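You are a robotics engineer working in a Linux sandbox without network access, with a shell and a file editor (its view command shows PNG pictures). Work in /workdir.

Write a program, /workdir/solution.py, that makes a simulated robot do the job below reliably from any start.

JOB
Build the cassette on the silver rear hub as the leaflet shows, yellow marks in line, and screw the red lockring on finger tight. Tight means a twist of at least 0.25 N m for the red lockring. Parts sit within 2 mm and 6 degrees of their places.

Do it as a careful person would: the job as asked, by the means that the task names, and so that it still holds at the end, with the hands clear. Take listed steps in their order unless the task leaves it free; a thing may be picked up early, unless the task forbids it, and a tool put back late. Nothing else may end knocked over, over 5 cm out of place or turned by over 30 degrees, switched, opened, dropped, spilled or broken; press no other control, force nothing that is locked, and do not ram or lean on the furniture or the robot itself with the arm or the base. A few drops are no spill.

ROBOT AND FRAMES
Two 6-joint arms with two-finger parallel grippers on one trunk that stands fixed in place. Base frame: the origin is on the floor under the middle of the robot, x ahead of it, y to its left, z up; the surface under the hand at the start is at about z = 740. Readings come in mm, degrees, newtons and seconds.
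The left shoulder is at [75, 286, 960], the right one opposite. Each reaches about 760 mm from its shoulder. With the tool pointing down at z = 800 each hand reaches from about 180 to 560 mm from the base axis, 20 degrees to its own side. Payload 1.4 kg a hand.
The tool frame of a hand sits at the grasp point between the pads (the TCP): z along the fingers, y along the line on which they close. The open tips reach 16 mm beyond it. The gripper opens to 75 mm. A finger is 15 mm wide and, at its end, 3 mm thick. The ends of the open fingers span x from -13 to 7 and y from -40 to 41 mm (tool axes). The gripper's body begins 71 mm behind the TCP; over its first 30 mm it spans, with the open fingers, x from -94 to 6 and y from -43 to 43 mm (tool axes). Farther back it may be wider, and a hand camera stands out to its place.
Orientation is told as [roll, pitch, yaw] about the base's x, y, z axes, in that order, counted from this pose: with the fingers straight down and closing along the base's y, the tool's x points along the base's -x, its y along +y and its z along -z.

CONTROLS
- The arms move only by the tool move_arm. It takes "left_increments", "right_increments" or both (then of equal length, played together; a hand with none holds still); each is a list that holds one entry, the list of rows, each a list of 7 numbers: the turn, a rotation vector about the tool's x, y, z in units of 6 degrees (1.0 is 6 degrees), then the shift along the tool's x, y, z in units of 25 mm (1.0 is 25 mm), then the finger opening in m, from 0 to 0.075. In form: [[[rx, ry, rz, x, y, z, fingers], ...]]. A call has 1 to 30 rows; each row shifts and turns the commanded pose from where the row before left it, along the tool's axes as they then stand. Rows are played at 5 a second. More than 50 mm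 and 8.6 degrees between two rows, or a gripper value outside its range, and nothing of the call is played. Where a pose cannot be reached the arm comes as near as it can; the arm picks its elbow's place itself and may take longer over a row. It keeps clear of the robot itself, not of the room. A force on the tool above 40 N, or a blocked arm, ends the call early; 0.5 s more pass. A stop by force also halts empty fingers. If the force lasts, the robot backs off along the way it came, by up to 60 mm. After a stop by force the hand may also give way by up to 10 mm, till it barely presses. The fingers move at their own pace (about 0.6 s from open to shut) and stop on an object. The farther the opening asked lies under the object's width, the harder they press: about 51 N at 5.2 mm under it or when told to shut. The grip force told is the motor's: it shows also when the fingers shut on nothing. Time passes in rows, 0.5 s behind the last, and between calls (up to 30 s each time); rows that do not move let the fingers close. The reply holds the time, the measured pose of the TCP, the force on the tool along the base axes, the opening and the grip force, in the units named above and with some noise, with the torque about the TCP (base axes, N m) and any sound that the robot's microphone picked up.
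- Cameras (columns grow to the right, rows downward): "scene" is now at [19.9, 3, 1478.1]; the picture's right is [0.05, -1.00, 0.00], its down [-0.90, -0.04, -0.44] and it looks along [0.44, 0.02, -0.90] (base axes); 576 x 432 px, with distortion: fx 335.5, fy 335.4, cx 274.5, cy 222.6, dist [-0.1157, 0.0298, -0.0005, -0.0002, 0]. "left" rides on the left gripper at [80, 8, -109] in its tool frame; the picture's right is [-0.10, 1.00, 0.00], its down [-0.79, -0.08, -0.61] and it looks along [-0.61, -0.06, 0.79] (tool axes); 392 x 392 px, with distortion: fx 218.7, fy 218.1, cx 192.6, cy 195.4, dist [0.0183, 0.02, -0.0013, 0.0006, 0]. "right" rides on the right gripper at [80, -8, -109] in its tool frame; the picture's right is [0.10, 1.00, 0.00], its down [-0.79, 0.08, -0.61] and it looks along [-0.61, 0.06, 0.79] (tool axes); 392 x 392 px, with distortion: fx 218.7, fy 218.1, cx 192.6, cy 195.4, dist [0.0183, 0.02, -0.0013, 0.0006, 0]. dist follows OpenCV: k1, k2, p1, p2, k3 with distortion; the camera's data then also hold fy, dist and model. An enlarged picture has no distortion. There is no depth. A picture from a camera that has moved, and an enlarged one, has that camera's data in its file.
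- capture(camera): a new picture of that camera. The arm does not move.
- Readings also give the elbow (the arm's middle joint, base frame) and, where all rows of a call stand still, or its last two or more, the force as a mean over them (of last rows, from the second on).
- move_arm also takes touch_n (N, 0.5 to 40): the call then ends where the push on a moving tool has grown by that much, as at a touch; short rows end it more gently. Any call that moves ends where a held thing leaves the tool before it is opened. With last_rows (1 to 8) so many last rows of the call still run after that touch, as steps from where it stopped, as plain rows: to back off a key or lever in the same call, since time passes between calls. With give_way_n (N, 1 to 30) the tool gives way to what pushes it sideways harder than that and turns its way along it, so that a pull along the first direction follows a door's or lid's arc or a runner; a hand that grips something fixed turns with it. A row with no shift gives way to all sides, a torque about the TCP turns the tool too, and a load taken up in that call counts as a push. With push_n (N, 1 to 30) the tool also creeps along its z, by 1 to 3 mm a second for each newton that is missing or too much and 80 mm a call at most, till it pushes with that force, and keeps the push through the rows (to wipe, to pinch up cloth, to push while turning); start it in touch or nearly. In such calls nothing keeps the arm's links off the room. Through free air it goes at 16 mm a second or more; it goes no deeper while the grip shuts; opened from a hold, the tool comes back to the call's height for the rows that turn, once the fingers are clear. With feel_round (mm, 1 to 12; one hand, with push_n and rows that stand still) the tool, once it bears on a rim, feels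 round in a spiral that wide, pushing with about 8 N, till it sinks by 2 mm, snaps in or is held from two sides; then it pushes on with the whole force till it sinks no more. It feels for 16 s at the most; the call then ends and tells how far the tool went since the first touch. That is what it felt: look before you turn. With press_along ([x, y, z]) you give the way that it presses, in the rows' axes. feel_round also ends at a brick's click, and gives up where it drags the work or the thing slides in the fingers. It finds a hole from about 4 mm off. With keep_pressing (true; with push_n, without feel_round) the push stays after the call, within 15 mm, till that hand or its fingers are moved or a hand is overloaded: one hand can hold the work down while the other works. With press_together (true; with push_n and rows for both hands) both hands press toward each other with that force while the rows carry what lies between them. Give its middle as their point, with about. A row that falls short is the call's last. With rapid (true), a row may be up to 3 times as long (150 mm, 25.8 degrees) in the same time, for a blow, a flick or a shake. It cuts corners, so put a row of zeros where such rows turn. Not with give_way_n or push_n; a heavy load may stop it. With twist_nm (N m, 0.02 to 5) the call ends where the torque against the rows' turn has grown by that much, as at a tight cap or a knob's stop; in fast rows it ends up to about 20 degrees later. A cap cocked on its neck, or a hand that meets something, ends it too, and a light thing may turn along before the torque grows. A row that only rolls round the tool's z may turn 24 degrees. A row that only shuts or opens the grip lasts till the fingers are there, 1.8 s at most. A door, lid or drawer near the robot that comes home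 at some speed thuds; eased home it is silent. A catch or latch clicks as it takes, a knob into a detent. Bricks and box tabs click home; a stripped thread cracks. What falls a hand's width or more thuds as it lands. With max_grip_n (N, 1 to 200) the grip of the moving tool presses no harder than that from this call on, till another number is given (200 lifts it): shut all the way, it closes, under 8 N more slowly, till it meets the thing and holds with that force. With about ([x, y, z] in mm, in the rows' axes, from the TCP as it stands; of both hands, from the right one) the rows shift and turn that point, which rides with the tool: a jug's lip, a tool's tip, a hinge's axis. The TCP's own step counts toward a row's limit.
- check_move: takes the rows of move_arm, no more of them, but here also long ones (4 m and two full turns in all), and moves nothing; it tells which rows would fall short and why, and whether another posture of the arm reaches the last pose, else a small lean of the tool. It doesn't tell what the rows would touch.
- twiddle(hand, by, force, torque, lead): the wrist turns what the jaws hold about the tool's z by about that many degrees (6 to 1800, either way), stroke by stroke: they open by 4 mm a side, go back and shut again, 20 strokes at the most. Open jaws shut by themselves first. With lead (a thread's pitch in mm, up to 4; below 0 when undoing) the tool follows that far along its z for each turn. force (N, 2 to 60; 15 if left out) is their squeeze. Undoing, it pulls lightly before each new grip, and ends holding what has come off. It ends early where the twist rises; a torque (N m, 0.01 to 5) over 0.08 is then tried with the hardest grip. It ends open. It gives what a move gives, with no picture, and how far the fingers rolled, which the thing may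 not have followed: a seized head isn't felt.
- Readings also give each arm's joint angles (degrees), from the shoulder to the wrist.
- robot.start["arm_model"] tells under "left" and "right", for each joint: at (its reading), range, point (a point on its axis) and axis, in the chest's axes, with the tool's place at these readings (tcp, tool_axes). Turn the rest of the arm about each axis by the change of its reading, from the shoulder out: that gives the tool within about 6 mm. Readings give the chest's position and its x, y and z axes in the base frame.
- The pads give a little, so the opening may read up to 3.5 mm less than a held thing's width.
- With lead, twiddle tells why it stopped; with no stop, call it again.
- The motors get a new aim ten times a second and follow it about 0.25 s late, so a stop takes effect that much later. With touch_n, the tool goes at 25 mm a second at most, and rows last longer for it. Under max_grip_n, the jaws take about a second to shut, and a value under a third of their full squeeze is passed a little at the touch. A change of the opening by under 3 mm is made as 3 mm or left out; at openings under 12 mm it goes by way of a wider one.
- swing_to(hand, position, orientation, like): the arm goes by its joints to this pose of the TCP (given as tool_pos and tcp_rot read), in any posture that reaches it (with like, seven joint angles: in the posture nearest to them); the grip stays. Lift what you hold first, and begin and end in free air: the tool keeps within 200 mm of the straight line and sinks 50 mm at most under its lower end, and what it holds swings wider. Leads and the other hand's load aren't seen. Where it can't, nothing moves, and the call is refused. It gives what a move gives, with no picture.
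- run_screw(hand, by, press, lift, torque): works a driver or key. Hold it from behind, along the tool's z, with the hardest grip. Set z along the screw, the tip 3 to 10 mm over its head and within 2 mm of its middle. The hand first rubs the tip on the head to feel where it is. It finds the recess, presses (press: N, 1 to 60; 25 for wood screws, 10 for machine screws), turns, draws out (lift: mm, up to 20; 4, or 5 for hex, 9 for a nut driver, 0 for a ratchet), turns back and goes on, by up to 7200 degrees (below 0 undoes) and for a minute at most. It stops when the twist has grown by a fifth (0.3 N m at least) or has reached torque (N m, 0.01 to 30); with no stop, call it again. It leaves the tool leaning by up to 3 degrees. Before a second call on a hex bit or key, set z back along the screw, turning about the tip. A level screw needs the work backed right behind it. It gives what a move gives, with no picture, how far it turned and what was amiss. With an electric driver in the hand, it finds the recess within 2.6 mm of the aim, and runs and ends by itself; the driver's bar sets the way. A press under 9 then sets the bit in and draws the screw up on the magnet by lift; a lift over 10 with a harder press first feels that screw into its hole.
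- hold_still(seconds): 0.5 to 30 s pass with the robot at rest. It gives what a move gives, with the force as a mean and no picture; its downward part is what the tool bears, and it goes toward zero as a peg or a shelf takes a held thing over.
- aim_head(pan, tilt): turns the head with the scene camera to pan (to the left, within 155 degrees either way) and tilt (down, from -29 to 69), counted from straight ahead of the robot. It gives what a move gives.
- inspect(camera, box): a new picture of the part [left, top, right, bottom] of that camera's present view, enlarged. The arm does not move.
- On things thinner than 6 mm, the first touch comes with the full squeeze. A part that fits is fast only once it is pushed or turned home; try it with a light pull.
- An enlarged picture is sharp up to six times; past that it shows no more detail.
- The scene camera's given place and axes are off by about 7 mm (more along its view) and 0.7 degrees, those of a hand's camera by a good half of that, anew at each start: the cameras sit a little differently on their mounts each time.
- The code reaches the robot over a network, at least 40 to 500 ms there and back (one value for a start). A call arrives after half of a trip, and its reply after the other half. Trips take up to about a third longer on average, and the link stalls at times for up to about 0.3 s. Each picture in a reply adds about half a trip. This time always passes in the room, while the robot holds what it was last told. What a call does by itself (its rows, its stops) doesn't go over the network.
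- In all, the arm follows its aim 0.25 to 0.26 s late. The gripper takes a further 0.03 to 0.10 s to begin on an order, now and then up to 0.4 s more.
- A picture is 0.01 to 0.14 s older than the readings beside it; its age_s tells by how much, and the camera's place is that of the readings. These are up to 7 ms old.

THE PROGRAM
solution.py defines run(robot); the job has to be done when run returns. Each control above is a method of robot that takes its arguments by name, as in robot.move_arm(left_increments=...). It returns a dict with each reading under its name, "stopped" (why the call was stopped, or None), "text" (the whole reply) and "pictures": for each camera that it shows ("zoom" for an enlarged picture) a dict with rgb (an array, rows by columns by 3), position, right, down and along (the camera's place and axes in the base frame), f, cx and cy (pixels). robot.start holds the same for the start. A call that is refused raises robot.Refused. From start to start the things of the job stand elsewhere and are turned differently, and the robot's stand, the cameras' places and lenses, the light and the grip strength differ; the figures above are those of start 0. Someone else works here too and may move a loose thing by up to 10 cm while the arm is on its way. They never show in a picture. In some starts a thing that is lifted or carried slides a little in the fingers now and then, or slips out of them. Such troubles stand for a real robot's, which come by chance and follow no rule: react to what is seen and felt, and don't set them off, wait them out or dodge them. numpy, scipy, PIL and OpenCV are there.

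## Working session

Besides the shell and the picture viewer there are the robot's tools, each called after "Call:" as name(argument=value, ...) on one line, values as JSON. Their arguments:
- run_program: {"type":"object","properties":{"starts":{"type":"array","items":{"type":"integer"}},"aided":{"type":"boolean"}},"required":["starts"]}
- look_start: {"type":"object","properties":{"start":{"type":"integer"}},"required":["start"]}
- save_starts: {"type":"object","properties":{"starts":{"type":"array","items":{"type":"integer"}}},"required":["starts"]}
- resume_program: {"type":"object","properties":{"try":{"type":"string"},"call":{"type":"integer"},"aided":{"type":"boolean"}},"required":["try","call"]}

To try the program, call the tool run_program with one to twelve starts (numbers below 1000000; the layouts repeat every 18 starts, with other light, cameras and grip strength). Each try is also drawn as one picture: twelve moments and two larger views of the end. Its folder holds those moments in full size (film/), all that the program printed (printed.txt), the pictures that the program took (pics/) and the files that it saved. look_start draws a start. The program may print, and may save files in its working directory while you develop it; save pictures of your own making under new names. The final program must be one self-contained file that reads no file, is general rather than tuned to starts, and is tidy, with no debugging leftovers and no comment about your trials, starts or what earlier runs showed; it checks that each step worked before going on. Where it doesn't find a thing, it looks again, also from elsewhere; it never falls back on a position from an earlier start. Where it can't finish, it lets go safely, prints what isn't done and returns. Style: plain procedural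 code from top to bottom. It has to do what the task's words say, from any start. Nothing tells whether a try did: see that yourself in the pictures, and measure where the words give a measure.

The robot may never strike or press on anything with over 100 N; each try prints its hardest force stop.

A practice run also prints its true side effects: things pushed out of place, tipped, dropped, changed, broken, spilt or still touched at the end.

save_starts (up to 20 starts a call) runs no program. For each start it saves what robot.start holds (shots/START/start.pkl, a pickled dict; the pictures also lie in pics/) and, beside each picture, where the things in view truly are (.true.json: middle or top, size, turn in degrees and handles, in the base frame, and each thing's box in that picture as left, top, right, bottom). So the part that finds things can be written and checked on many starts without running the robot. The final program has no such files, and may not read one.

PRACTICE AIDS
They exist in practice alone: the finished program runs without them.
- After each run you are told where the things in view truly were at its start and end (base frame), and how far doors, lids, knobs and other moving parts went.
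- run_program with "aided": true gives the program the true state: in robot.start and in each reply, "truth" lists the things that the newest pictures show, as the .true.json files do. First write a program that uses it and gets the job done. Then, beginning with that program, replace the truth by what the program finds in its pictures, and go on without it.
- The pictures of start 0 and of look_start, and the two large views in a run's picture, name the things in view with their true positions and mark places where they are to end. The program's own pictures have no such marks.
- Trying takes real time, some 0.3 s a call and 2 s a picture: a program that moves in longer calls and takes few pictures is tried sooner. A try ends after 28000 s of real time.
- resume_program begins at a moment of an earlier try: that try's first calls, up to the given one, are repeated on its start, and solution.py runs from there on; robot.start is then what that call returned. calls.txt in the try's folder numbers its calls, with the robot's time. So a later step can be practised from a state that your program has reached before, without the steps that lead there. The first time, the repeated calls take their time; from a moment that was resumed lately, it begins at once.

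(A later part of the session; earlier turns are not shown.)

```bash
cd /workdir; cat dev/src/82_fallen.py dev/src/83_retrieving.py; cat dev/src/90_job.py
```

```text
# ---------------------------------------------------------------- finding a fallen part

TIPS = np.arange(-54, 55, 4.5)


def blurred_over(view, posts):
    """The view with the tops of these posts blurred out of it."""
    image, mask = view["image"], np.zeros(view["image"].shape[:2], np.float32)
    for *top, radius in posts:
        rim = project(view, top + polar(radius + 3, np.arange(0, 360, 15), -2))
        cv2.fillConvexPoly(mask, rim.clip(-1e4, 1e4).round().astype(np.int32), 1.0)
    mask = cv2.GaussianBlur(mask, (0, 0), 2)[..., None]
    return {**view, "image": image + mask * (cv2.GaussianBlur(image, (0, 0), 15) - image)}


def fit_tipped(bench, camera, kind, place):
    """Find a part that may be tipped any way, up to 50 mm from place. Gives its pose, the share matched and the view.
    A fit that is seen nearly edge on or is mostly hidden proves nothing."""
    outline, eye, pedestals = part_outline(kind), eye_of(bench, camera)[0], pedestal_posts(bench)
    covers = [hidden_by_post(post, eye) for post in part_posts(bench.parts) + pedestals if norm((post[:3] - place)[:2]) < 200]

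    def proven(view, pose, share):
        return share * (facing(eye, pose) > 2 * EDGE_ON and visible_share(view, outline, pose) > 0.5)

    spins = [about("z", spin) for spin in (np.arange(0, 360 / kind, 3.5) if kind in SPROCKETS else [0])]
    tipped = [(place, turn([a, b, 0]) @ spin) for a, b, spin in product(TIPS, TIPS, spins) if np.hypot(a, b) < 56]
    flat = [(np.r_[place[:2], bench.floor + height_of(kind)], spin) for spin in spins]
    view = blurred_over(look(bench, camera, place, radius_of(kind) + 55), part_posts(bench.parts))
    starts = search(view, outline, [pose for pose in tipped if facing(eye, pose) > 2 * EDGE_ON], 50, 10)
    starts += search(blurred_over(view, pedestals), outline, flat, 50, 2)
    view = hiding(view, covers)
    fits = [refine([view], outline, start, [10] * 6, (6, 4, 4, 2.5, 1.5)) for start in starts]
    guess, _ = max(fits, key=lambda fit: proven(view, *fit), default=(flat[0], 0))
    view = hiding(look(bench, camera, guess[0], radius_of(kind) + 15), covers)
    pose, share = fit_part([view], kind, guess, [10] * 6, 6, 12, 6, -np.inf)
    note("tipped", view, [(outline, pose)], share, proven(view, pose, share), pose[0], tilt_of(pose[1]))
    return pose, proven(view, pose, share), view


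def find_fallen(bench, camera, kind, places):
    """Search round these places for a part that has fallen, and add it to the parts. Tells whether it was found.
    One that seems to reach about down to the board does, which tells its distance better than its size."""
    fits = []
    for place in places:
        fits.append(fit_tipped(bench, camera, kind, place))
        if fits[-1][1] > GOOD_SHARE:
            break
    pose, share, view = max(fits, key=lambda fit: fit[1])
    part, sight = SimpleNamespace(kind=kind, pose=pose, view=view), pose[0] - view["pose"][0]
    if not at_home(bench, part) and lowest_of(part) < bench.floor + 12:
        part.pose = shifted(pose, sight * (bench.floor - lowest_of(part)) / sight[2])
    found = share > (FOUND_SHARE if kind in SPROCKETS else GOOD_SHARE)
    bench.parts += [part] * found
    return found


def homes_to_search(bench, kinds):
    """The empty pedestals of those kinds of which a part is missing, farthest from the hub first."""
    for home in sorted(empty_homes(bench), key=lambda home: -norm(home.pose[0] - bench.hub[0])):
        if sum(part.kind == home.kind for part in bench.parts) < kinds.count(home.kind):
            yield home


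def search_from_head(bench, kinds, strays):
    """Look for the missing parts where something was seen astray, and along the way from their pedestals to the hub."""
    for home in homes_to_search(bench, kinds):
        route = (bench.hub[0] - home.pose[0]) * [1, 1, 0]
        places = [part.pose[0] for part in strays if part.kind == home.kind]
        places += [home.pose[0] + along * unit(route) - 7 * UP for along in np.arange(10, norm(route), 70)]
        find_fallen(bench, "scene", home.kind, places)


def search_from_hands(bench, kinds):
    """Look for the missing parts at their pedestals from one side and then from the other."""
    for hand in bench.hands.values():
        for home in homes_to_search(bench, kinds):
            with suppress(Trouble):
                go_and_watch(bench, hand, home.pose[0])
                bearings_from_pedestal(bench, hand, home, None, 20)
                find_fallen(bench, hand.name, home.kind, [home.pose[0] - 7 * UP])
        park(bench, hand)
# ---------------------------------------------------------------- getting a fallen part back
# Nothing gets under a part that lies on the board. It is taken from above, across its rim or by
# its wall with one finger in the bore, and set on its pedestal again.

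FALLEN_DEPTH = 2.5
FLATTEST_LEAN = 42
MOTOR_REACH = 55.0
FINGER_THICKNESS = 2.6 + 0.18 * (FINGER_CORNER[2] - FINGER_FACE[:, 2])


def fallen_grasps(kind):
    """Ways to take a fallen part: the tool's pose in its frame, the width gripped, the tip of the finger that is in
    the bore, and how the part is tipped over its pedestal. A hand on the wall may dip its outer finger deeper."""
    bore, rim = 16.5 if kind == "spacer" else 15.5, radius_of(kind)
    ways = [] if kind == "lockring" else list(product((1, -1), (0, 12), range(0, FLATTEST_LEAN + 1, 6)))
    ways += [(0, 0, lean) for lean in range(0, 67, 6) if 2 * rim + 8 < FULL_OPENING]
    for azimuth, (side, dip, lean) in product(range(0, 360, 10), ways):
        width = (rim - bore) * np.cos(np.radians(dip)) if side else 2 * rim
        place, axes = rim_grasp(kind, azimuth, lean, FALLEN_DEPTH)
        rolled = turn(polar(side * dip, azimuth))
        take = polar(-side * bore, azimuth + 90) + rolled @ (place + polar(-side * width / 2, azimuth + 90)), rolled @ axes
        yield SimpleNamespace(take=take, width=width, opening=width + 9, tip=turn(polar(max(lean - FLATTEST_LEAN, 0), azimuth + 90)),
                              bore_finger=FINGER_CORNER + [0, side * width / 2, 0] if side else None,
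                              score=0.12 * dip - 0.2 * lean - (20 if kind == "spacer" else 8) * abs(side))


def hold_on_edge(kind, grasp, pose, posts, margin):
    """How far the fingers reach down past the part's top face before one comes to rest on something within margin."""
    spans = np.full_like(FINGER_THICKNESS, grasp.width / 2), grasp.opening / 2 + FINGER_THICKNESS
    fingers = np.vstack([FINGER_FACE + np.outer(span, [0, side, 0]) for side in (1, -1) for span in spans]) @ pose[1].T + pose[0]
    over = np.linalg.norm(fingers[:, None, :2] - posts[:, :2], axis=2) < posts[:, 3] + margin
    return rim_height_of(kind) + FALLEN_DEPTH - ((posts[:, 2] - fingers[:, 2:]) * over).max()


def plan_retrieval(bench, part, home):
    """The grasp that leaves the most room where the part lies and over its pedestal, and is unlike those that missed."""
    posts, eye, grasps = obstacles(bench, part), eye_of(bench, "scene")[0], []
    posts[0, 2] = min(lowest_of(part), bench.floor + 3)
    near = posts[np.linalg.norm(posts[:, :2] - part.pose[0][:2], axis=1) < posts[:, 3] + radius_of(part.kind) + 60]
    for hand in bench.hands.values():
        for grasp in fallen_grasps(part.kind):
            places = part.pose, (home.pose[0], home.pose[1] @ grasp.tip)
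            poses = [shifted(compose(place, grasp.take), lift * UP) for place in places for lift in (0, 60)]
            found = postures_for(hand, poses)
            if not found:
                continue
            balls = [arm_balls(hand, joints, grasp.opening) for joints in found[0][::2]]
            gap = min(min(gap_to_posts(arm[BODY], posts), gap_to_posts(arm[WRIST], posts) - MOTOR_REACH) for arm in balls)
            holds = np.clip([hold_on_edge(part.kind, grasp, poses[0], near, margin) for margin in (0.5, 3.0)], -6, 3.5)
            again = sum(norm(difference(poses[0], missed)) < 25 for missed in bench.missed)
            grasp.score += (0.5 * min(found[1], 14) + 0.5 * min(gap, 20) + holds @ [4, 1.5] - 10 * again
                            + 4 * share_in_sight(hand, part.kind, found[0][2], home.pose[0], eye))
            grasp.hand = hand
            grasp.info = np.array([found[1], gap, *holds, grasp.bore_finger is not None, grasp.take[1][2, 1] * 57, tilt_of(grasp.tip)])  # note
            if gap > 1:
                grasps.append(grasp)
    if not grasps:
        raise Trouble(f"neither hand can get at the fallen {name_of(part.kind)}")
    return max(grasps, key=lambda grasp: grasp.score)


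def sight_fallen(bench, hand, part, span):
    """Let the hand's camera tell how a fallen part lies: together with the view that it was found in,
    if a pedestal shows where the hand truly is."""
    known = bearings_from_pedestal(bench, hand, nearest(empty_homes(bench), part.pose[0]), part, span)
    view = look(bench, hand.name, part.pose[0], radius_of(part.kind) + span + 4)
    edge_on = facing(view["pose"][0], part.pose) < 2 * EDGE_ON
    if known or not edge_on:
        views = [view] + [part.view] * edge_on
        seen, share = fit_part(views, part.kind, part.pose, [span] * 3 + [8] * 3, span, span / 2, 8, CLEAR_MARK)
        note("fallen", views, [(part_outline(part.kind), seen)], share, difference(seen, part.pose))
        if share < SURE_SHARE:
            raise Trouble(f"the fallen {name_of(part.kind)} can't be made out")
        part.pose = seen


def come_to_fallen(bench, part, home):
    """Bring a hand over a fallen part, planning anew as its camera sees better how that lies. Gives the grasp."""
    for span in (16, 8, 8):
        grasp = plan_retrieval(bench, part, home)
        hand, waiting = grasp.hand, shifted(compose(part.pose, grasp.take), (35 + rise_of(part)) * UP)
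        if norm(difference(waiting, true_pose(hand))) < 15 and hand.opening == grasp.opening:
            break
        note("RETRIEVE", part.kind, hand.name, grasp.info, tilt_of(-grasp.take[1]))
        park(bench, bench.hands[OTHER[hand.name]])
        travel(bench, hand, waiting, grasp.opening)
        sight_fallen(bench, hand, part, span)
    return grasp


def take_fallen(bench, part, grasp):
    """Sink the fingers past the part's edges, as far as what lies under it allows, and shut them."""
    hand, target, normal = grasp.hand, compose(part.pose, grasp.take), part.pose[1][:, 2]
    try:
        close_in(bench, hand, part, shifted(target, 9 * normal), 2.0)
        for sinking in (0, 1.5, 3):
            settle(bench, hand, shifted(target, -sinking * normal))
            sight_part(bench, hand, part, 4)
            note("sunk", difference(target, true_pose(hand)))
            if (true_pose(hand)[0] - target[0]) @ normal < 1.5:
                break
        place, axes = relative(true_pose(hand), part.pose)
        play(bench, hand, [], 0.0, rest=5, max_grip_n=200)
        note("fallen grip", hand.width, grasp.width)
        if not max(grasp.width - 9, EMPTY_WIDTH) < hand.width < grasp.width + 2:
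            raise Trouble(f"the fingers missed the fallen {name_of(part.kind)}")
    except Trouble:
        bench.missed.append(target)
        play(bench, hand, [], grasp.opening, rest=3)
        glide(bench, hand, shifted(target, 40 * UP))
        raise
    hand.held = SimpleNamespace(kind=part.kind, grip=(np.array([place[0], inverse(grasp.take)[0][1], place[2]]), axes))
    bench.parts = [other for other in bench.parts if other is not part]


def way_from_under(part, others):
    """The shift in its own plane that draws a fallen part out from under the others."""
    shift = np.zeros(3)
    for other in others:
        away = part.pose[1] @ ((part.pose[0] - other.pose[0]) @ part.pose[1] * [1, 1, 0])
        overlap = radius_of(part.kind) + radius_of(other.kind) + 5 - norm(away)
        if overlap > 0 and part.pose[0][2] - radius_of(part.kind) * unit(away)[2] < other.pose[0][2] - 4:
            shift += overlap * unit(away)
    return shift


def retrieve(bench, part):
    """Set a fallen part on its pedestal. If that fails on the way, lower the part before letting it go."""
    home = nearest([home for home in empty_homes(bench) if home.kind == part.kind], part.pose[0])
    grasp = come_to_fallen(bench, part, home)
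    hand = grasp.hand
    take_fallen(bench, part, grasp)
    try:
        drawn = shifted(hand.aim, way_from_under(part, bench.parts) + 2 * UP)
        play(bench, hand, line(hand.aim, drawn, 3) + line(drawn, shifted(drawn, 55 * UP), 6), rest=1)
        set_down(bench, hand, home, grasp.tip, grasp.bore_finger)
    except Trouble:
        height = compose(true_pose(hand), hand.held.grip)[0][2] - home.pose[0][2] - 10
        if hand.width > EMPTY_WIDTH and height > 0:
            glide(bench, hand, shifted(true_pose(hand), -height * UP))
        raise
    finally:
        hand.held = None
        play(bench, hand, [], grasp.opening, rest=3)
        glide(bench, hand, shifted(true_pose(hand), 40 * UP))
# ---------------------------------------------------------------- the job

HEAD_POSES = ((0, 62), (-14, 56), (14, 56))
TRIES = 8


def holding_hand(bench):
    return next((hand for hand in bench.hands.values() if hand.held), None)


def stand_back(bench):
    """Take both hands, with what they still hold, out of the scene camera's way."""
    for hand in sorted(bench.hands.values(), key=lambda hand: norm(hand.read[0] - (bench.hub or hand.read)[0])):
        at_hub = hand.held and norm(held_on_hub(bench, hand)[0][:2]) < 30
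        if hand.held and hand.width < EMPTY_WIDTH:
            let_go(bench, hand, 10 * UP)
            bench.loose = bench.loose if at_hub else None
        elif at_hub:
            aims = line(hand.aim, shifted(hand.aim, max(38 - held_on_hub(bench, hand)[0][2], 0) * UP), 2.5)
            play(bench, hand, trembling(hand, aims, np.linspace(1.4, 0, len(aims))), rest=1)
        with suppress(Trouble):
            park(bench, hand)
    for hand in bench.hands.values():
        park(bench, hand)


def survey(bench):
    """Find the hub and the parts that aren't on it or in a hand. If any is missing, turn the head and then use the hands' cameras."""
    kinds = None
    for pan, tilt in HEAD_POSES:
        aim_head(bench, pan, tilt)
        plan = plan_view(bench)
        hub = find_hub(bench, plan)
        if hub:
            bench.hub = hub
            under_way = holding_hand(bench) or bench.loose and sight_on_hub(bench, bench.loose.kind, ["scene"])
            kinds = LEAFLET_ORDER[len(bench.stack) + bool(under_way):]
            found = find_parts(bench, plan, kinds)
            bench.parts = [part for part in found if at_home(bench, part)]
            search_from_head(bench, kinds, [part for part in found if not at_home(bench, part)])
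            if len(bench.parts) == len(kinds):
                break
    if kinds is None:
        raise Trouble("the hub can't be found")
    if not holding_hand(bench):
        search_from_hands(bench, kinds)
    if len(bench.parts) == len(kinds) and not under_way:
        bench.loose = None
    for part in bench.parts:
        if part.kind not in SPROCKETS:
            part.pose = part.pose[0], part.pose[1] @ about("z", heading(bench.hub[1]) - heading(part.pose[1]))
    levels = [part.pose[0][2] for part in bench.parts if part.kind in SPROCKETS]
    if not bench.homes and levels:
        bench.floor = np.median(levels) - 22
        bench.homes = [SimpleNamespace(kind=part.kind, pose=part.pose) for part in bench.parts]
    note("survey", len(bench.parts), bench.hub[0], heading(bench.hub[1]), bench.floor)


def take_stock(bench):
    """Stand back and see how things lie. Parts that have fallen go back on their pedestals."""
    for _ in range(4):
        stand_back(bench)
        survey(bench)
        fallen = [part for part in bench.parts if not at_home(bench, part)]
        if not fallen or holding_hand(bench):
            return
        retrieve(bench, max(fallen, key=lambda part: part.pose[0][2]))
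    raise Trouble(f"the {name_of(fallen[0].kind)} doesn't stay on its pedestal")


def fetch(bench, kind):
    """Pick up the nearest part of this kind, planning anew if the hand's camera sees it turned otherwise."""
    parts = [part for part in bench.parts if part.kind == kind]
    if not parts:
        raise Trouble(f"the {name_of(kind)} can't be found")
    part, failed = nearest(parts, bench.hub[0]), bench.grasp
    for _ in range(3):
        bench.grasp, planned = plan_grasp(bench, part, failed), part.pose
        hand, take = bench.grasp.hand, bench.grasp.take
        note("PART", kind, hand.name, bench.grasp.info, tilt_of(bench.grasp.tip), bench.grasp.askew, np.degrees(np.arcsin(-take[1][2, 2])))
        watch_hub(bench, bench.hands[OTHER[hand.name]], bench.grasp.postures)
        travel(bench, hand, shifted(way_in(part, take)[0], 15 * UP), opening_for(kind, take))
        sight_part(bench, hand, part, 22)
        if part.pose is planned:
            break
    pick(bench, part, bench.grasp)


def put_on(bench, kind):
    """Take up the step for this part where it stands: fetch it, put it on the hub and see it seated."""
    if holding_hand(bench) or bench.loose:
        watch_hub(bench, bench.hands[OTHER[bench.grasp.hand.name]], bench.grasp.postures[:4])
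    else:
        fetch(bench, kind)
    hand = bench.grasp.hand
    if hand.held:
        carry_to_hub(bench, hand)
        (start_thread if kind == "lockring" else put_on_splines)(bench, hand)
    see_seated(bench, hand, kind)
    bench.stack.append(kind)
    bench.grasp = bench.loose = None


def work_through(bench):
    """Do the leaflet's steps in their order. After any trouble stand back, look again and go on from there."""
    failures = 0
    while True:
        checkpoint(bench, f"{len(bench.stack)}_{failures}")  # note
        try:
            if failures > 1 and holding_hand(bench) and not is_pinched(holding_hand(bench).held.kind):
                stand_back(bench)
                if holding_hand(bench):
                    put_back(bench, holding_hand(bench))
            if failures or bench.hub is None:
                take_stock(bench)
            for hand in bench.hands.values():
                if not hand.sightings:
                    watch_hub(bench, hand)
            if len(bench.stack) == len(LEAFLET_ORDER):
                return screw_down(bench)
            put_on(bench, LEAFLET_ORDER[len(bench.stack)])
            failures = 0
        except (Trouble, bench.robot.Refused) as trouble:
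            failures += 1
            note("TROUBLE", trouble)
            truth(bench, "")  # note
            if failures == TRIES:
                raise
            print(f"Looking again, because {trouble}.")


def run(robot):
    bench = new_bench(robot)
    try:
        stand_back(bench)
        for hand in bench.hands.values():
            calibrate_camera(bench, hand)
        work_through(bench)
        print("The cassette is built and the lockring is tight.")
    except (Trouble, robot.Refused) as trouble:
        undone = [f"putting on the {name_of(kind)}" for kind in LEAFLET_ORDER[len(bench.stack):]]
        print(f"Stopped, because {trouble}. Not done: {', '.join(undone + ['tightening the lockring'])}.")
    with suppress(Trouble, robot.Refused):
        stand_back(bench)
        if holding_hand(bench):
            put_back(bench, holding_hand(bench))
            stand_back(bench)
```

```bash
cd /workdir; cat dev/src/85_placing.py dev/src/88_lockring.py
```

```text
# ---------------------------------------------------------------- putting a part on the hub

HELD_SHARE = 0.33
ON_HUB_SHARE = 0.5
STRADDLE = 39.0


def look_at_hub(bench, camera, span):
    """A view of the hub, in which the part that is being put on hides what lies behind it."""
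    view = look(bench, camera, bench.hub[0] - 14 * UP, (62 if bench.stack else 45) + span)
    parts = [(hand.held.kind, compose(true_pose(hand), hand.held.grip)) for hand in bench.hands.values() if hand.held]
    parts += [(bench.loose.kind, bench.loose.pose)] if bench.loose else []
    return hiding(view, [hidden_by_part(kind, pose, view["pose"][0]) for kind, pose in parts])


def sight_hub(bench):
    """Fit the hub anew in the scene camera."""
    outline = hub_outline(bench.stack)
    view = look_at_hub(bench, "scene", 0)
    pose, share = locate([view], outline, bench.hub, [3, 3, 3, 0.3, 0.3, 3], 6)
    note("hub scene", view, [(outline, pose)], share, difference(pose, bench.hub))
    if share < SURE_SHARE:
        raise Trouble("the hub is not where it was")
    bench.hub = pose


def bearings_from_hub(bench, hand, span):
    """Look at the hub with the hand's camera and correct the hand's true pose by it. Gives the view."""
    outline = hub_outline(bench.stack)
    view = look_at_hub(bench, hand.name, span)
    seen, share = locate([view], outline, bench.hub, *leeway(span), spin=min(span / 4, 5))
    note("hub hand", view, [(outline, seen)], share, difference(seen, bench.hub))
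    if share < HELD_SHARE:
        raise Trouble(f"the {hand.name} hand's camera can't make out the hub")
    take_bearings(hand, seen, bench.hub, span)
    eye = eye_of(bench, hand.name)
    return {**view, "pose": eye, "hidden": hidden_by_hands(bench, eye[0])}


def watch_hub(bench, hand, postures=None):
    """Bring this hand's camera to bear on the hub, out of the way of the other arm's postures."""
    go_and_watch(bench, hand, bench.hub[0], postures)
    sight_hub(bench)
    bearings_from_hub(bench, hand, 20 if hand.sightings else 50)
    bearings_from_hub(bench, hand, 4)


def settle_by_hub(bench, hand, target, tolerance):
    """Settle at a pose beside the hub, and correct it till the hand's camera agrees."""
    for _ in range(8):
        settle(bench, hand, target)
        bearings_from_hub(bench, hand, 4)
        if (np.abs(target[0] - true_pose(hand)[0]) < tolerance).all():
            return


def sight_held(bench, hand, span):
    """Find the held part near the hub, and so its place in the hand."""
    kind = hand.held.kind
    views = [] if is_pinched(kind) else [bearings_from_hub(bench, hand, span)]
    guess = compose(true_pose(hand), hand.held.grip)
    views += [look(bench, camera, guess[0], radius_of(kind) + span + 8) for camera in ("scene", OTHER[hand.name])]
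    seen, share = fit_part(views, kind, guess, *leeway(span), CLEAR_MARK if span > 10 else None)
    note("held", views, [(part_outline(kind), seen)], share, difference(seen, guess))
    if share < HELD_SHARE or not is_gripping(hand, kind):
        raise Trouble(f"the {name_of(kind)} can't be made out in the hand")
    hand.held.grip = relative(true_pose(hand), seen)
    note("on hub", *held_on_hub(bench, hand))


def over_hub(bench, hand, height, yaw=0.0):
    """The tool's pose that holds the part in line with the hub, its underside this high over the freehub."""
    part = (height + height_of(hand.held.kind)) * UP, hand.held.grasp.tip @ about("z", hand.held.yaw + yaw)
    return compose(compose(bench.hub, part), inverse(hand.held.grip))


def held_on_hub(bench, hand):
    """Where the held part's underside is in the hub's frame, and how far it is turned out of line."""
    place, axes = relative(bench.hub, compose(true_pose(hand), hand.held.grip))
    return place - height_of(hand.held.kind) * axes[:, 2], turn_vector(hand.held.grasp.tip.T @ axes @ about("z", -hand.held.yaw))


def line_up(bench, hand):
    """Bring the held part in line with the hub, just over the freehub."""
    for _ in range(6):
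        settle(bench, hand, over_hub(bench, hand, 3))
        sight_held(bench, hand, 3)
        place, rotation = held_on_hub(bench, hand)
        if norm(place[:2]) < 0.9 and norm(rotation[:2]) < 1.5 and (abs(rotation[2]) < 0.7 or hand.held.kind not in SPROCKETS):
            return


def lower(bench, hand, start, end, step=0.6, circling=0.0, twisting=0.0, aside=(0, 0, 0)):
    """Lower the held part with a tremble, circling and twisting that much, with the aim that far aside.
    Gives the place it has got to in the hub's frame."""
    def aim_at(height, yaw=0.0, shift=0.0):
        return reading_for(hand, shifted(over_hub(bench, hand, height, yaw), bench.hub[1] @ aside + shift))

    heights = np.linspace(start, end, max(int(abs(start - end) / step), 18 if circling else 6))
    aims = [aim_at(height, twisting * np.sin(0.7 * row), polar(circling, 47 * row)) for row, height in enumerate(heights)]
    play(bench, hand, trembling(hand, aims + [aim_at(end)] * 4, [1.4] * len(aims) + [1.2, 1.0, 0.8, 0]))
    note("lower", end, *held_on_hub(bench, hand), hand.force)
    return held_on_hub(bench, hand)[0]


def slide_on(bench, hand):
    """Work the held part onto the splines and down to where it can be let go. Tells whether it went on.
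    A part that bears on the freehub's rim skates aside as the arm gives, so the aim is set against that."""
    goal = release_height(bench, hand.held.kind)
    entered = max(goal, -2.4)
    place, aside = lower(bench, hand, 3, -8), np.zeros(3)
    for circling, twisting in ((1.0, 1.0), (1.5, 1.5), (2.5, 2.5)):
        if place[2] > entered:
            aside -= place * [1, 1, 0]
            place = lower(bench, hand, -8, -8, circling=circling, twisting=twisting, aside=aside)
    if place[2] < entered and goal < -6:
        lower(bench, hand, -8, min(goal - 0.5, -8), 1.2)
    elif aside.any():
        glide(bench, hand, over_hub(bench, hand, -8))
    sight_held(bench, hand, 3)
    place, _ = held_on_hub(bench, hand)
    return place[2] < -1.9 and norm(place[:2]) < 1.6


def let_go(bench, hand, way_out):
    """Open the fingers and draw them away from the part. Under a pinched one they have only the room that the stack leaves."""
    kind = hand.held.kind
    bench.loose, hand.held = SimpleNamespace(kind=kind, pose=compose(true_pose(hand), hand.held.grip)), None
    opening = min(FULL_OPENING, 2 * radius_of(kind) + 12)
    play(bench, hand, [], (8.0 if bench.stack else PINCH_OPENING) if is_pinched(kind) else opening, rest=3)
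    aims = [shifted(hand.aim, share * way_out) for share in np.linspace(0.15, 1, 10) ** 1.5]
    play(bench, hand, trembling(hand, aims, np.linspace(1.3, 0, 10)), rest=1)


def sight_on_hub(bench, kind, cameras):
    """The pose of a part that has been let go on the freehub, or None if it isn't seen there."""
    level = stack_top(bench.stack) + height_of(kind)
    views = [look(bench, camera, bench.hub[0] + (level + 3) * UP, radius_of(kind) + 16) for camera in cameras]
    fits = []
    for rise in np.arange(0, 3 - level, 3.0).tolist() or [0]:
        outline = on_hub_outline(kind, level + rise)
        for tip in [np.zeros(3), *polar(9, np.arange(0, 360, 45))]:
            guess = compose(bench.hub, ((level + rise) * UP, turn(tip)))
            fits.append(refine(views, outline, guess, [1, 1, 4, 4, 4, 3]))
        if max(share for _, share in fits) > 0.7:
            break
    seen, share = max(fits, key=lambda fit: fit[1])
    note("seated", views, [(outline, seen)], share, relative(bench.hub, seen)[0] - level * UP, turn_vector(relative(bench.hub, seen)[1]))
    return seen if share > ON_HUB_SHARE else None


def press_flat(bench, hand, part):
    """Press a part that has stuck on the splines down onto the stack, with a fingertip on each side of the freehub."""
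    def straddling(axes, height):
        return bench.hub[0] + height * UP - axes @ FINGER_CORNER, axes

    posts, choices = obstacles(bench), []
    high, seat = relative(bench.hub, part.pose)[0][2] + 4, stack_top(bench.stack) + height_of(part.kind)
    for azimuth, lean in product(range(0, 360, 10), range(5, 46, 5)):
        axes = leaning(azimuth, lean)
        found = postures_for(hand, [straddling(axes, height) for height in (seat, seat - 20, 30)])
        if found and gap_to_posts(arm_balls(hand, found[0][0], STRADDLE)[BODY], posts) > 8:
            choices.append((100 * abs(axes[:, 1] @ part.pose[1][:, 2]) + 0.5 * min(found[1], 12) - 0.1 * lean, axes, found[0]))
    if not choices:
        raise Trouble(f"the {hand.name} hand can't press the {name_of(part.kind)} down")
    _, axes, postures = max(choices, key=lambda choice: choice[0])
    watch_hub(bench, bench.hands[OTHER[hand.name]], postures)
    travel(bench, hand, straddling(axes, 30), STRADDLE)
    bearings_from_hub(bench, hand, 12)
    settle_by_hub(bench, hand, straddling(axes, max(high + 6, 4)), 1.5)
    heights = np.r_[np.arange(max(high + 6, 4), seat - 20, -2.0), np.full(6, seat - 20)]
    play(bench, hand, trembling(hand, [reading_for(hand, straddling(axes, height)) for height in heights], 1.2))
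    glide(bench, hand, straddling(axes, 30))


def see_seated(bench, hand, kind):
    """See that the part lies flat on the stack, and press it down where it doesn't."""
    for presses_left in (3, 2, 1, 0):
        seen = sight_on_hub(bench, kind, ("scene", OTHER[hand.name]))
        if seen is None:
            raise Trouble(f"the {name_of(kind)} can't be made out on the hub")
        bench.loose, (place, axes) = SimpleNamespace(kind=kind, pose=seen), relative(bench.hub, seen)
        if kind == "lockring" or abs(place[2] - stack_top(bench.stack + [kind])) < 1.8 and tilt_of(axes) < 3:
            return
        if presses_left:
            press_flat(bench, hand, bench.loose)
    raise Trouble(f"the {name_of(kind)} doesn't lie flat on the stack")


def room_on_hub(bench, hand, yaw):
    """The room that the arm has to lower the held part when that is turned this far out of line."""
    if abs(wrap(yaw - askew_of(hand.held))) > 30:
        return -np.inf
    heights = (19, release_height(bench, hand.held.kind))
    return min(room_of(posture_for(hand, over_hub(bench, hand, height, yaw - hand.held.yaw))) for height in heights)


def approach(bench, hand, yaw):
    """Come down to just over the axle, with the held part turned this far out of line."""
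    hand.held.yaw = yaw
    settle(bench, hand, over_hub(bench, hand, 19), trust=0.8)
    sight_held(bench, hand, 5)


def rest_on_splines(bench, hand):
    """Set the held sprocket, which is turned out of line, on the ends of the splines and round the freehub's rim."""
    for _ in range(6):
        line_up(bench, hand)
        aside = -lower(bench, hand, 3, -4) * [1, 1, 0]
        lower(bench, hand, -4, -4, circling=1.0, aside=aside)
        sight_held(bench, hand, 3)
        place, _ = held_on_hub(bench, hand)
        if norm(place[:2]) < 1.3 and place[2] < 0.8:
            return
    raise Trouble(f"the {name_of(hand.held.kind)} doesn't rest safely on the hub")


def pinch_anew(bench, hand):
    """Rest a sprocket that sits askew in the fingers on the hub, and pinch it further round."""
    held, askew = hand.held, askew_of(hand.held)
    yaws = [yaw for yaw in askew + np.arange(-28, 29, 2) if abs(yaw) > 6 and room_on_hub(bench, hand, yaw) > 2] or [askew]
    approach(bench, hand, min(yaws, key=abs))
    rest_on_splines(bench, hand)
    resting = compose(true_pose(hand), held.grip)
    play(bench, hand, [], 36.0, rest=3)
    for askew in np.linspace(0, held.yaw, 8):
        held.grip = askew_grip(held.grasp, askew)
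        if room_on_hub(bench, hand, held.yaw) > 2:
            break
    play(bench, hand, trembling(hand, line(hand.aim, reading_for(hand, over_hub(bench, hand, 3)), 2, 2), 1.5))
    for height in (3, 1, 0):
        settle(bench, hand, over_hub(bench, hand, height), trust=0.7)
    held.grip = relative(true_pose(hand), resting)
    play(bench, hand, [], 0.0, rest=5, max_grip_n=200)
    lower(bench, hand, 0, 19, 2.0)
    sight_held(bench, hand, 12)


def carry_to_hub(bench, hand):
    """Bring the held part over the hub with its mark to the stripe."""
    hand.held.yaw = askew_of(hand.held)
    travel(bench, hand, over_hub(bench, hand, 36))
    sight_held(bench, hand, 20)
    for _ in range(8):
        worth_a_new_grip = is_pinched(hand.held.kind) and abs(askew_of(hand.held)) > 8
        note("room", room_on_hub(bench, hand, 0), askew_of(hand.held))
        if room_on_hub(bench, hand, 0) > (3 if worth_a_new_grip else -1):
            return approach(bench, hand, 0.0)
        if is_pinched(hand.held.kind):
            pinch_anew(bench, hand)
    raise Trouble(f"the {name_of(hand.held.kind)} sits too far askew in the fingers")


def put_on_splines(bench, hand):
    """Slide the held sprocket or spacer onto the freehub and let it go."""
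    for _ in range(3):
        line_up(bench, hand)
        if slide_on(bench, hand):
            return let_go(bench, hand, bench.hub[1] @ hand.held.grasp.way_out)
    raise Trouble(f"the {name_of(hand.held.kind)} doesn't go onto the splines")
# ---------------------------------------------------------------- screwing the lockring on
# The arms can't stand upright over the hub, so a leaning hand turns the ring in strokes round the hub's axis.

THREAD_PITCH = 1.0
TIGHTENING_TWIST = 0.6
STROKE_STEP = 5
STROKE_OPENING = 58.0
SEATED_RING_TOP = stack_top(LEAFLET_ORDER[:-1]) + rim_height_of("lockring")


def start_thread(bench, hand):
    """Set the held lockring on the freehub and turn it in under a light push, as far as the arm allows."""
    line_up(bench, hand)
    lower(bench, hand, 3, -3)
    aims = []
    for angle in range(4, 61, 4):
        pose = over_hub(bench, hand, -3, -angle)
        if room_of(posture_for(hand, pose)) < 5 or room_of(posture_for(hand, shifted(pose, 45 * UP))) < 2:
            break
        aims.append(reading_for(hand, pose))
    play(bench, hand, aims, rest=1, twist_nm=TIGHTENING_TWIST)
    sight_held(bench, hand, 3)
    place, rotation = held_on_hub(bench, hand)
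    if norm(place[:2]) > 1.6 or place[2] > 4 or norm(rotation[:2]) > 4:
        raise Trouble("the lockring doesn't sit on its thread")
    let_go(bench, hand, 45 * UP)


def ring_grasp(bench, top, azimuth, lean):
    return compose((bench.hub[0] + top * bench.hub[1][:, 2], np.eye(3)), rim_grasp("lockring", azimuth, lean, TIP_DEPTH["lockring"]))


def plan_strokes(bench):
    """The hand, its lean and its azimuths, clockwise, for a long stroke that has room."""
    posts, plans = obstacles(bench), []
    for hand, lean in product(bench.hands.values(), range(10, 46, 5)):
        azimuths, rooms = list(range(180, -180, -STROKE_STEP)), []
        for azimuth in azimuths:
            joints = posture_for(hand, ring_grasp(bench, SEATED_RING_TOP + 5, azimuth, lean))
            free = gap_to_posts(arm_balls(hand, joints, STROKE_OPENING)[BODY], posts) > 15
            rooms.append(room_of(joints) * free)
        for first, count in product(range(len(azimuths) - 26), range(6, 27)):
            if min(rooms[first:first + count]) > 5:
                score = count + 0.5 * min(rooms[first], 16) - 0.15 * lean
                plans.append((score, hand, lean, azimuths[first:first + count]))
    if not plans:
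        raise Trouble("neither hand has room to turn the lockring")
    return max(plans, key=lambda plan: plan[0])[1:]


def sight_ring(bench, hand, span):
    """Correct the hand's true pose by the cassette, and give the height of the lockring's top over the freehub."""
    view, outline = bearings_from_hub(bench, hand, span), part_outline("lockring")
    guesses = [compose(bench.hub, ((SEATED_RING_TOP + rise) * UP, np.eye(3))) for rise in range(0, 9, 2)]
    seen, share = max((refine([view], outline, guess, [0.5, 0.5, 3, 0.5, 0.5, 0.5]) for guess in guesses), key=lambda fit: fit[1])
    note("ring", view, [(outline, seen)], share, relative(bench.hub, seen)[0])
    if share < SURE_SHARE:
        raise Trouble("the lockring can't be made out on the hub")
    return relative(bench.hub, seen)[0][2]


def stroke(bench, hand, top, lean, azimuths):
    """Take hold of the ring, turn it, and swing back. Gives how far it turned, and whether the twist stopped it."""
    spare = np.clip(top - SEATED_RING_TOP, 0, 3) / 2
    start = ring_grasp(bench, top - spare, azimuths[0], lean)
    settle_by_hub(bench, hand, start, [2.0, 2.0, 0.9 + spare])
    with suppress(Trouble):
        play(bench, hand, [], 0.0, rest=3, max_grip_n=200)
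    reached, resisted = 0, False
    note("ring grip", hand.width, true_pose(hand)[0] - start[0])
    correction = joints_for(hand.side, reading_for(hand, start)) - posture_for(hand, start)

    def aim_at(azimuth, rise):
        return pose_at(hand.side, posture_for(hand, ring_grasp(bench, top - spare + rise, azimuth, lean)) + correction)

    if is_gripping(hand, "lockring"):
        sinking = [aim_at(azimuth, THREAD_PITCH * (azimuth - azimuths[0]) / 360 - 0.5) for azimuth in azimuths[1:]]
        with suppress(Trouble):
            resisted = play(bench, hand, sinking, twist_nm=TIGHTENING_TWIST) and is_gripping(hand, "lockring")
        reached = int(np.argmin([norm(turn_vector(aim_at(a, 0)[1].T @ hand.read[1])) for a in azimuths]))
        note("stroke", reached * STROKE_STEP, resisted, hand.width, hand.force, hand.torque * 100)
    play(bench, hand, [hand.aim] * 3 + [aim_at(azimuth, 4) for azimuth in azimuths[reached::-1]], STROKE_OPENING)
    return reached * STROKE_STEP, resisted


def screw_down(bench):
    """Turn the lockring till it is down on the cassette and meets the tightening twist, and does so again."""
    hand, lean, azimuths = plan_strokes(bench)
    note("strokes", hand.name, lean, azimuths[0], azimuths[-1])
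    top = stack_top(LEAFLET_ORDER) + 1
    park(bench, bench.hands[OTHER[hand.name]])
    travel(bench, hand, ring_grasp(bench, top + 30, azimuths[0], lean), STROKE_OPENING)
    top = sight_ring(bench, hand, 15)
    glide(bench, hand, ring_grasp(bench, top + 8, azimuths[0], lean))
    top = lowest = sight_ring(bench, hand, 4)
    idle = stops = 0
    while idle < 14:
        turned_by, resisted = stroke(bench, hand, top, lean, azimuths)
        top = sight_ring(bench, hand, 4)
        stops = (stops if turned_by < 30 else 0) + (resisted and top < SEATED_RING_TOP + 1.2)
        if stops == 2:
            glide(bench, hand, shifted(true_pose(hand), 40 * UP))
            return
        idle, lowest = (0, top) if top < lowest - 0.6 else (idle + 1, lowest)
    raise Trouble("the lockring doesn't draw down tight")
```

```bash
cd /workdir; cat dev/harness.py dev/mk.sh dev/full.py dev/res.py dev/e_drop2.py dev/final.py dev/mcbase.py dev/mc.py dev/log.sh
```

```text
import pickle,time,base64,zlib,os
np.set_printoptions(precision=1,suppress=True,linewidth=200)
DEV=SimpleNamespace(n=0,calls=0,clock=0,save=True,log=open('log.txt','w'),texts=open('texts.txt','w'))
def fmt(v):
    return f'{v:.2f}' if isinstance(v,(float,np.floating)) else str(v)
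def note(tag,*a):
    if a and isinstance(a[0],(dict,list)):
        views,items=a[:2]; a=a[2:]; name=tag
        for view in views if isinstance(views,list) else [views]:
            DEV.n+=1; tag=f'{name} #{DEV.n}'
            os.makedirs('fit',exist_ok=True)
            im=((view['image']/255.)**.7*255).astype(np.uint8); im=cv2.resize(im,None,fx=1.5,fy=1.5,interpolation=cv2.INTER_CUBIC)
            for outline,pose in items:
                P,u,n,w=projected_edges(view,outline,pose)
                if len(P):
                    o,s=nearest_edges(view,u,n,1.5)
                    for p,b,c in zip(u,o,s): cv2.circle(im,tuple(int(round((v+.5)*12-4)) for v in p),7,(0,255,0) if abs(b)<.8 and c>.3 else (255,0,0),-1,cv2.LINE_AA,3)
            cv2.putText(im,tag,(5,18),0,.6,(255,255,0),2); cv2.imwrite(f'fit_{DEV.n:03d}.jpg',im[...,::-1])
            pickle.dump(({k:v for k,v in view.items() if k not in('image','edge maps','hidden')},view['image'].astype(np.uint8),[p for _,p in items]),open(f'fit_{DEV.n:03d}.pkl','wb'))
    print(f'[{DEV.calls} {DEV.clock:.0f}s]',tag,*map(fmt,a),file=DEV.log,flush=True)
class Counting:
    def __init__(s,r): s.r=r; s.start=r.start; s.Refused=r.Refused
    def __getattr__(s,k):
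        def f(**kw):
            r=getattr(s.r,k)(**kw); DEV.calls+=1; DEV.clock=r.get('clock',DEV.clock); DEV.last=r
            if r.get('stopped'): note('STOPPED',r['stopped'])
            if k=='move_arm':
                t=r['text']; i=t.find('clock'); h=' '.join(t[:i].split())
                j=[l for l in t[i:].split('\n') if l.strip() and not l.startswith(('clock','left_','right_','chest','head'))]
                print(DEV.calls,h,j,file=DEV.texts,flush=True)
            return r
        return f
def checkpoint(bench,name,**extra):
    robot,bench.robot=bench.robot,None; L=bench.lenses
    bench.lenses={k:{**v,'image':np.zeros(v['image'].shape,np.uint8)} for k,v in L.items()}
    open(f'cp_{name}.txt','w').write(base64.b64encode(zlib.compress(pickle.dumps((bench,extra,DEV.calls)))).decode())
    bench.robot,bench.lenses=robot,L; note('CHECKPOINT',name,DEV.calls)
def restore(robot):
    r=robot.hold_still(seconds=0.5)
    S=[(pickle.loads(zlib.decompress(base64.b64decode(s))),stop) for s,stop in STATES]
    (bench,extra,DEV.calls),DEV.stop=min(S,key=lambda s:sum(norm(h.read[0]-r[h.name+'_tool_pos']) for h in s[0][0].hands.values())); bench.robot=Counting(robot); DEV.calls+=1
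    for h in bench.hands.values():
        if h.held:
            h.held.__dict__.setdefault('yaw',0.); h.held.__dict__.setdefault('bearings',(h.shift,h.twist))
            if not hasattr(h.held,'home'): h.held.home=h.held.part.pose
    DEV.first_failures=extra.get('failures',0)
    bench.stack=[k[0] if isinstance(k,tuple) else k for k in bench.stack]
    for k in ('loose','grasp'): bench.__dict__.setdefault(k,None)
    bench.__dict__.setdefault('missed',[])
    if bench.grasp: bench.grasp.__dict__.setdefault('askew',0)
    if not hasattr(bench,'homes'):
        bench.homes=[SimpleNamespace(kind=p.kind,pose=p.pose) for p in bench.parts]+[SimpleNamespace(kind=h.held.kind,pose=h.held.home) for h in bench.hands.values() if h.held]
    return bench,SimpleNamespace(**extra)
def snap(bench,cam,centre,radius,tag='snap'):
    note(tag,look(bench,cam,centre,radius),[])
_stp=learn_true_pose
def learn_true_pose(hand,pose):
    _stp(hand,pose)
    with open('pairs.txt','a') as f: print(hand.side,int(hand.held is not None),DEV.calls,*np.r_[hand.read[0],turn_vector(hand.read[1]),pose[0],turn_vector(pose[1])].round(3),file=f)
def truth(bench,*names):
    r=bench.robot.capture(camera='scene')
    for t in r.get('truth',[]):
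        if any(n in str(t.get('name',t)) for n in names): note('TRUTH',str({k:v for k,v in t.items() if k not in('box','size','handles')}))
#!/bin/bash
# mk.sh experiment.py [run:checkpoint:stop ...]
cd /workdir; for f in dev/src/*.py; do cat $f; echo; echo; done > solution.py; cat dev/harness.py dev/steps.py $1 >> solution.py
shift; echo "STATES=[]" >> solution.py
for a in "$@"; do IFS=: read r c s <<< "$a"; echo "STATES.append(('$(cat runs/$r/cp_$c.txt)',(${s:-99},${c#*_})))" >> solution.py; grep "CHECKPOINT $c " runs/$r/log.txt | sed "s/^/$r /"; done; python3 -m py_compile solution.py
TRIES=4
TRIES=4
class Enough(Exception): pass
_cp=checkpoint
def checkpoint(bench,name):
    _cp(bench,name)
    if len(bench.stack)>=DEV.stop[0]: raise Enough
def run(robot):
    bench,x=restore(robot)
    try:
        if DEV.stop[1]: take_stock(bench)
        work_through(bench); print('done')
    except Trouble as t: print('Not finished',t)
    except Enough: print('enough')
    stand_back(bench)
TRIES=5
_carry=carry_to_hub
DEV.drops=None
def carry_to_hub(bench,hand):
    if DEV.drops is None:
        DEV.rnd=np.random.default_rng(int(abs(bench.robot.start['left_tool_pos'][0]*10))+SEED)
        DEV.drops=set(DEV.rnd.permutation(15)[:NDROP].tolist()); note('DROPS',str(DEV.drops))
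    k=len(bench.stack)
    if k in DEV.drops:
        DEV.drops.remove(k); kind=hand.held.kind
        hand.held.yaw=askew_of(hand.held)
        way=[pose_at(hand.side,j) for j in free_way(bench,hand,joints_for(hand.side,hand.aim),posture_for(hand,over_hub(bench,hand,36)))]
        n=int(DEV.rnd.integers(1,5))
        with suppress(Trouble): play(bench,hand,way[:n],[0]*(n-1)+[75.]); play(bench,hand,[],rest=3)
        set_true_pose(hand,pose_of(hand,joints_for(hand.side,hand.read)))
        if is_pinched(kind): play(bench,hand,line(hand.aim,shifted(hand.aim,25*backward_of(hand.aim)+15*UP)),rest=2)
        play(bench,hand,[],0.,rest=5)
        note('DROP',kind,n,hand.width)
        raise Trouble('forced drop')
    return _carry(bench,hand)
def truth(bench,*a):
    r=bench.robot.capture(camera='scene')
    for t in r.get('truth',[]):
        if t['tilt']>2 or t['centre'][2]<765 and 'hub' not in t['name']: note('TRUTH',t['name'],str(t['centre']),t['yaw'],t['tilt'])
SEED=0; NDROP=4
"""Build the final solution.py from dev/src (no harness, no notes)."""
import glob,re,sys
text=''
for f in sorted(glob.glob('/workdir/dev/src/*.py')):
    text+=open(f).read().rstrip('\n')+'\n\n\n'
lines=[l for l in text.split('\n') if not l.strip().startswith('note(') and not l.rstrip().endswith('# note')]
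text='\n'.join(lines).rstrip('\n')+'\n'
open(sys.argv[1] if sys.argv[1:] else '/workdir/solution.py','w').write(text)
compile(text,'solution.py','exec')
print(len(lines),'lines')
exec(open('dev/dv.py').read())
import copy
exec(open('/workdir/dev/fake.py').read())
def play(bench,hand,aims,opening=None,rest=0,**k):
    if aims: hand.aim=hand.read=aims[-1]
    if opening is not None: hand.opening=np.atleast_1d(opening)[-1]
    set_true_pose(hand,pose_of(hand,joints_for(hand.side,hand.read)))
def settle(bench,hand,pose,trust=0): put(hand,pose)
def put(hand,pose):
    hand.aim=hand.read=pose_at(hand.side,posture_for(hand,pose)); set_true_pose(hand,pose)
EV=[]
def note(tag,*a):
    if tag=='tier' and a[0]>1: EV.append(f'tier{a[0]}')
runs=[r[14:] for r in sorted(glob.glob('/workdir/runs/04[25]_*')+glob.glob('/workdir/runs/035_*')) if glob.glob(r+'/cp_13_0.txt')]
def mcbench(seed):
    rnd=np.random.default_rng(seed); run=runs[seed%len(runs)]; hub=HUBS[seed%11]
    src=loadcp(run,'13_0'); b=fake(hub); b.missed=[]
    true=[h for h in HUBS if norm(src.hub[0][:2]-h)<24][0]; off=src.hub[0]-[*true,880]
    b.hub=(b.hub[0]+off,src.hub[1]); b.floor+=off[2]
    for p in b.parts: p.pose=(p.pose[0]+off,p.pose[1])
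    b.lenses['scene']['pose']=src.lenses['scene']['pose']
    for n,h in b.hands.items():
        s=src.hands[n]; h.offsets,h.base,h.mount=s.offsets+rnd.normal(0,.3,6),s.base+rnd.normal(0,1,3),s.mount
        put(h,(np.array([270.0,520.0*h.side,990.0]),leaning(35*h.side,10)))
    return b,hub,run
exec(open('dev/mcbase.py').read())
for seed in eval(sys.argv[1]):
    b,hub,run=mcbench(seed)
    out=[]; t=time.time()
    for kind in LEAFLET_ORDER:
        part=min((p for p in b.parts if p.kind==kind),key=lambda p:norm(p.pose[0]-b.hub[0])); step='plan'; EV.clear(); h=None
        try:
            g=plan_grasp(b,part); h=g.hand; o=b.hands[OTHER[h.name]]; T=compose(part.pose,g.take)
            if g.info[0]<6: EV.append(f'room{g.info[0]:.0f}')
            if h.side*(part.pose[0][1]-b.hub[0][1])<0: EV.append('otherhand')
            pitch=np.degrees(np.arcsin(-g.take[1][2,2]))
            if is_pinched(kind) and pitch>41: EV.append(f'p{pitch:.0f}')
            if g.askew: EV.append(f'askew{g.askew}')
            step='watch'; go_and_watch(b,o,g.postures)
            step='go'; travel(b,h,shifted(way_in(part,g.take)[0],15*UP),opening_for(kind,g.take))
            b.parts=[p for p in b.parts if p is not part]; x,y,l=part.pose[0]; b.posts+=[(x,y,l+2,14.5),(x,y,l-rim_height_of(kind),20)]
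            up=pinching(part,g.take)[0][-1] if is_pinched(kind) else T
            put(h,shifted(up,40*UP)); h.opening=0.
            h.held=SimpleNamespace(kind=kind,grip=relative(g.hold,(np.zeros(3),about('z',g.askew))),grasp=g,yaw=g.askew,home=part.pose)
            step='carry'; travel(b,h,over_hub(b,h,36))
            if g.askew: EV.append(f'r{room_on_hub(b,h,0):.0f}')
            put(h,shifted(over_hub(b,h,release_height(b,kind)),b.hub[1]@g.way_out)); h.held=None
            h.opening=8. if is_pinched(kind) else min(75,2*radius_of(kind)+12)
        except Trouble as e:
            EV.append(step.upper()+':'+str(e)[:22])
            b.parts=[p for p in b.parts if p is not part]
            for h in b.hands.values(): h.held=None; put(h,(np.array([270.0,520.0*h.side,990.0]),leaning(35*h.side,10)))
        b.stack.append(kind)
        if EV: out.append(f'{len(b.stack)}/{kind}:'+','.join(EV))
    try:
        EV.clear(); step='strokes'; h,lean,az=plan_strokes(b); park(b,b.hands[OTHER[h.name]]); travel(b,h,ring_grasp(b,stack_top(LEAFLET_ORDER)+31,az[0],lean),58.); 
        put(h,ring_grasp(b,50,az[0],lean)); park(b,h); out+=EV+[f'az{len(az)}']*(len(az)<12)
    except Trouble as e: out.append(step.upper()+str(e))
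    print(seed,hub,run[4:],round(time.time()-t),' '.join(out),flush=True)
#!/bin/bash
# log.sh run [pattern to drop]
R=$(ls -d /workdir/runs/$1* | head -1); cat $R/log.txt | grep -Ev "${2:-zzzz}" | sed 's/  */ /g;s/\[ /[/g;s/ \]/]/g'; tail -2 $R/printed.txt
```

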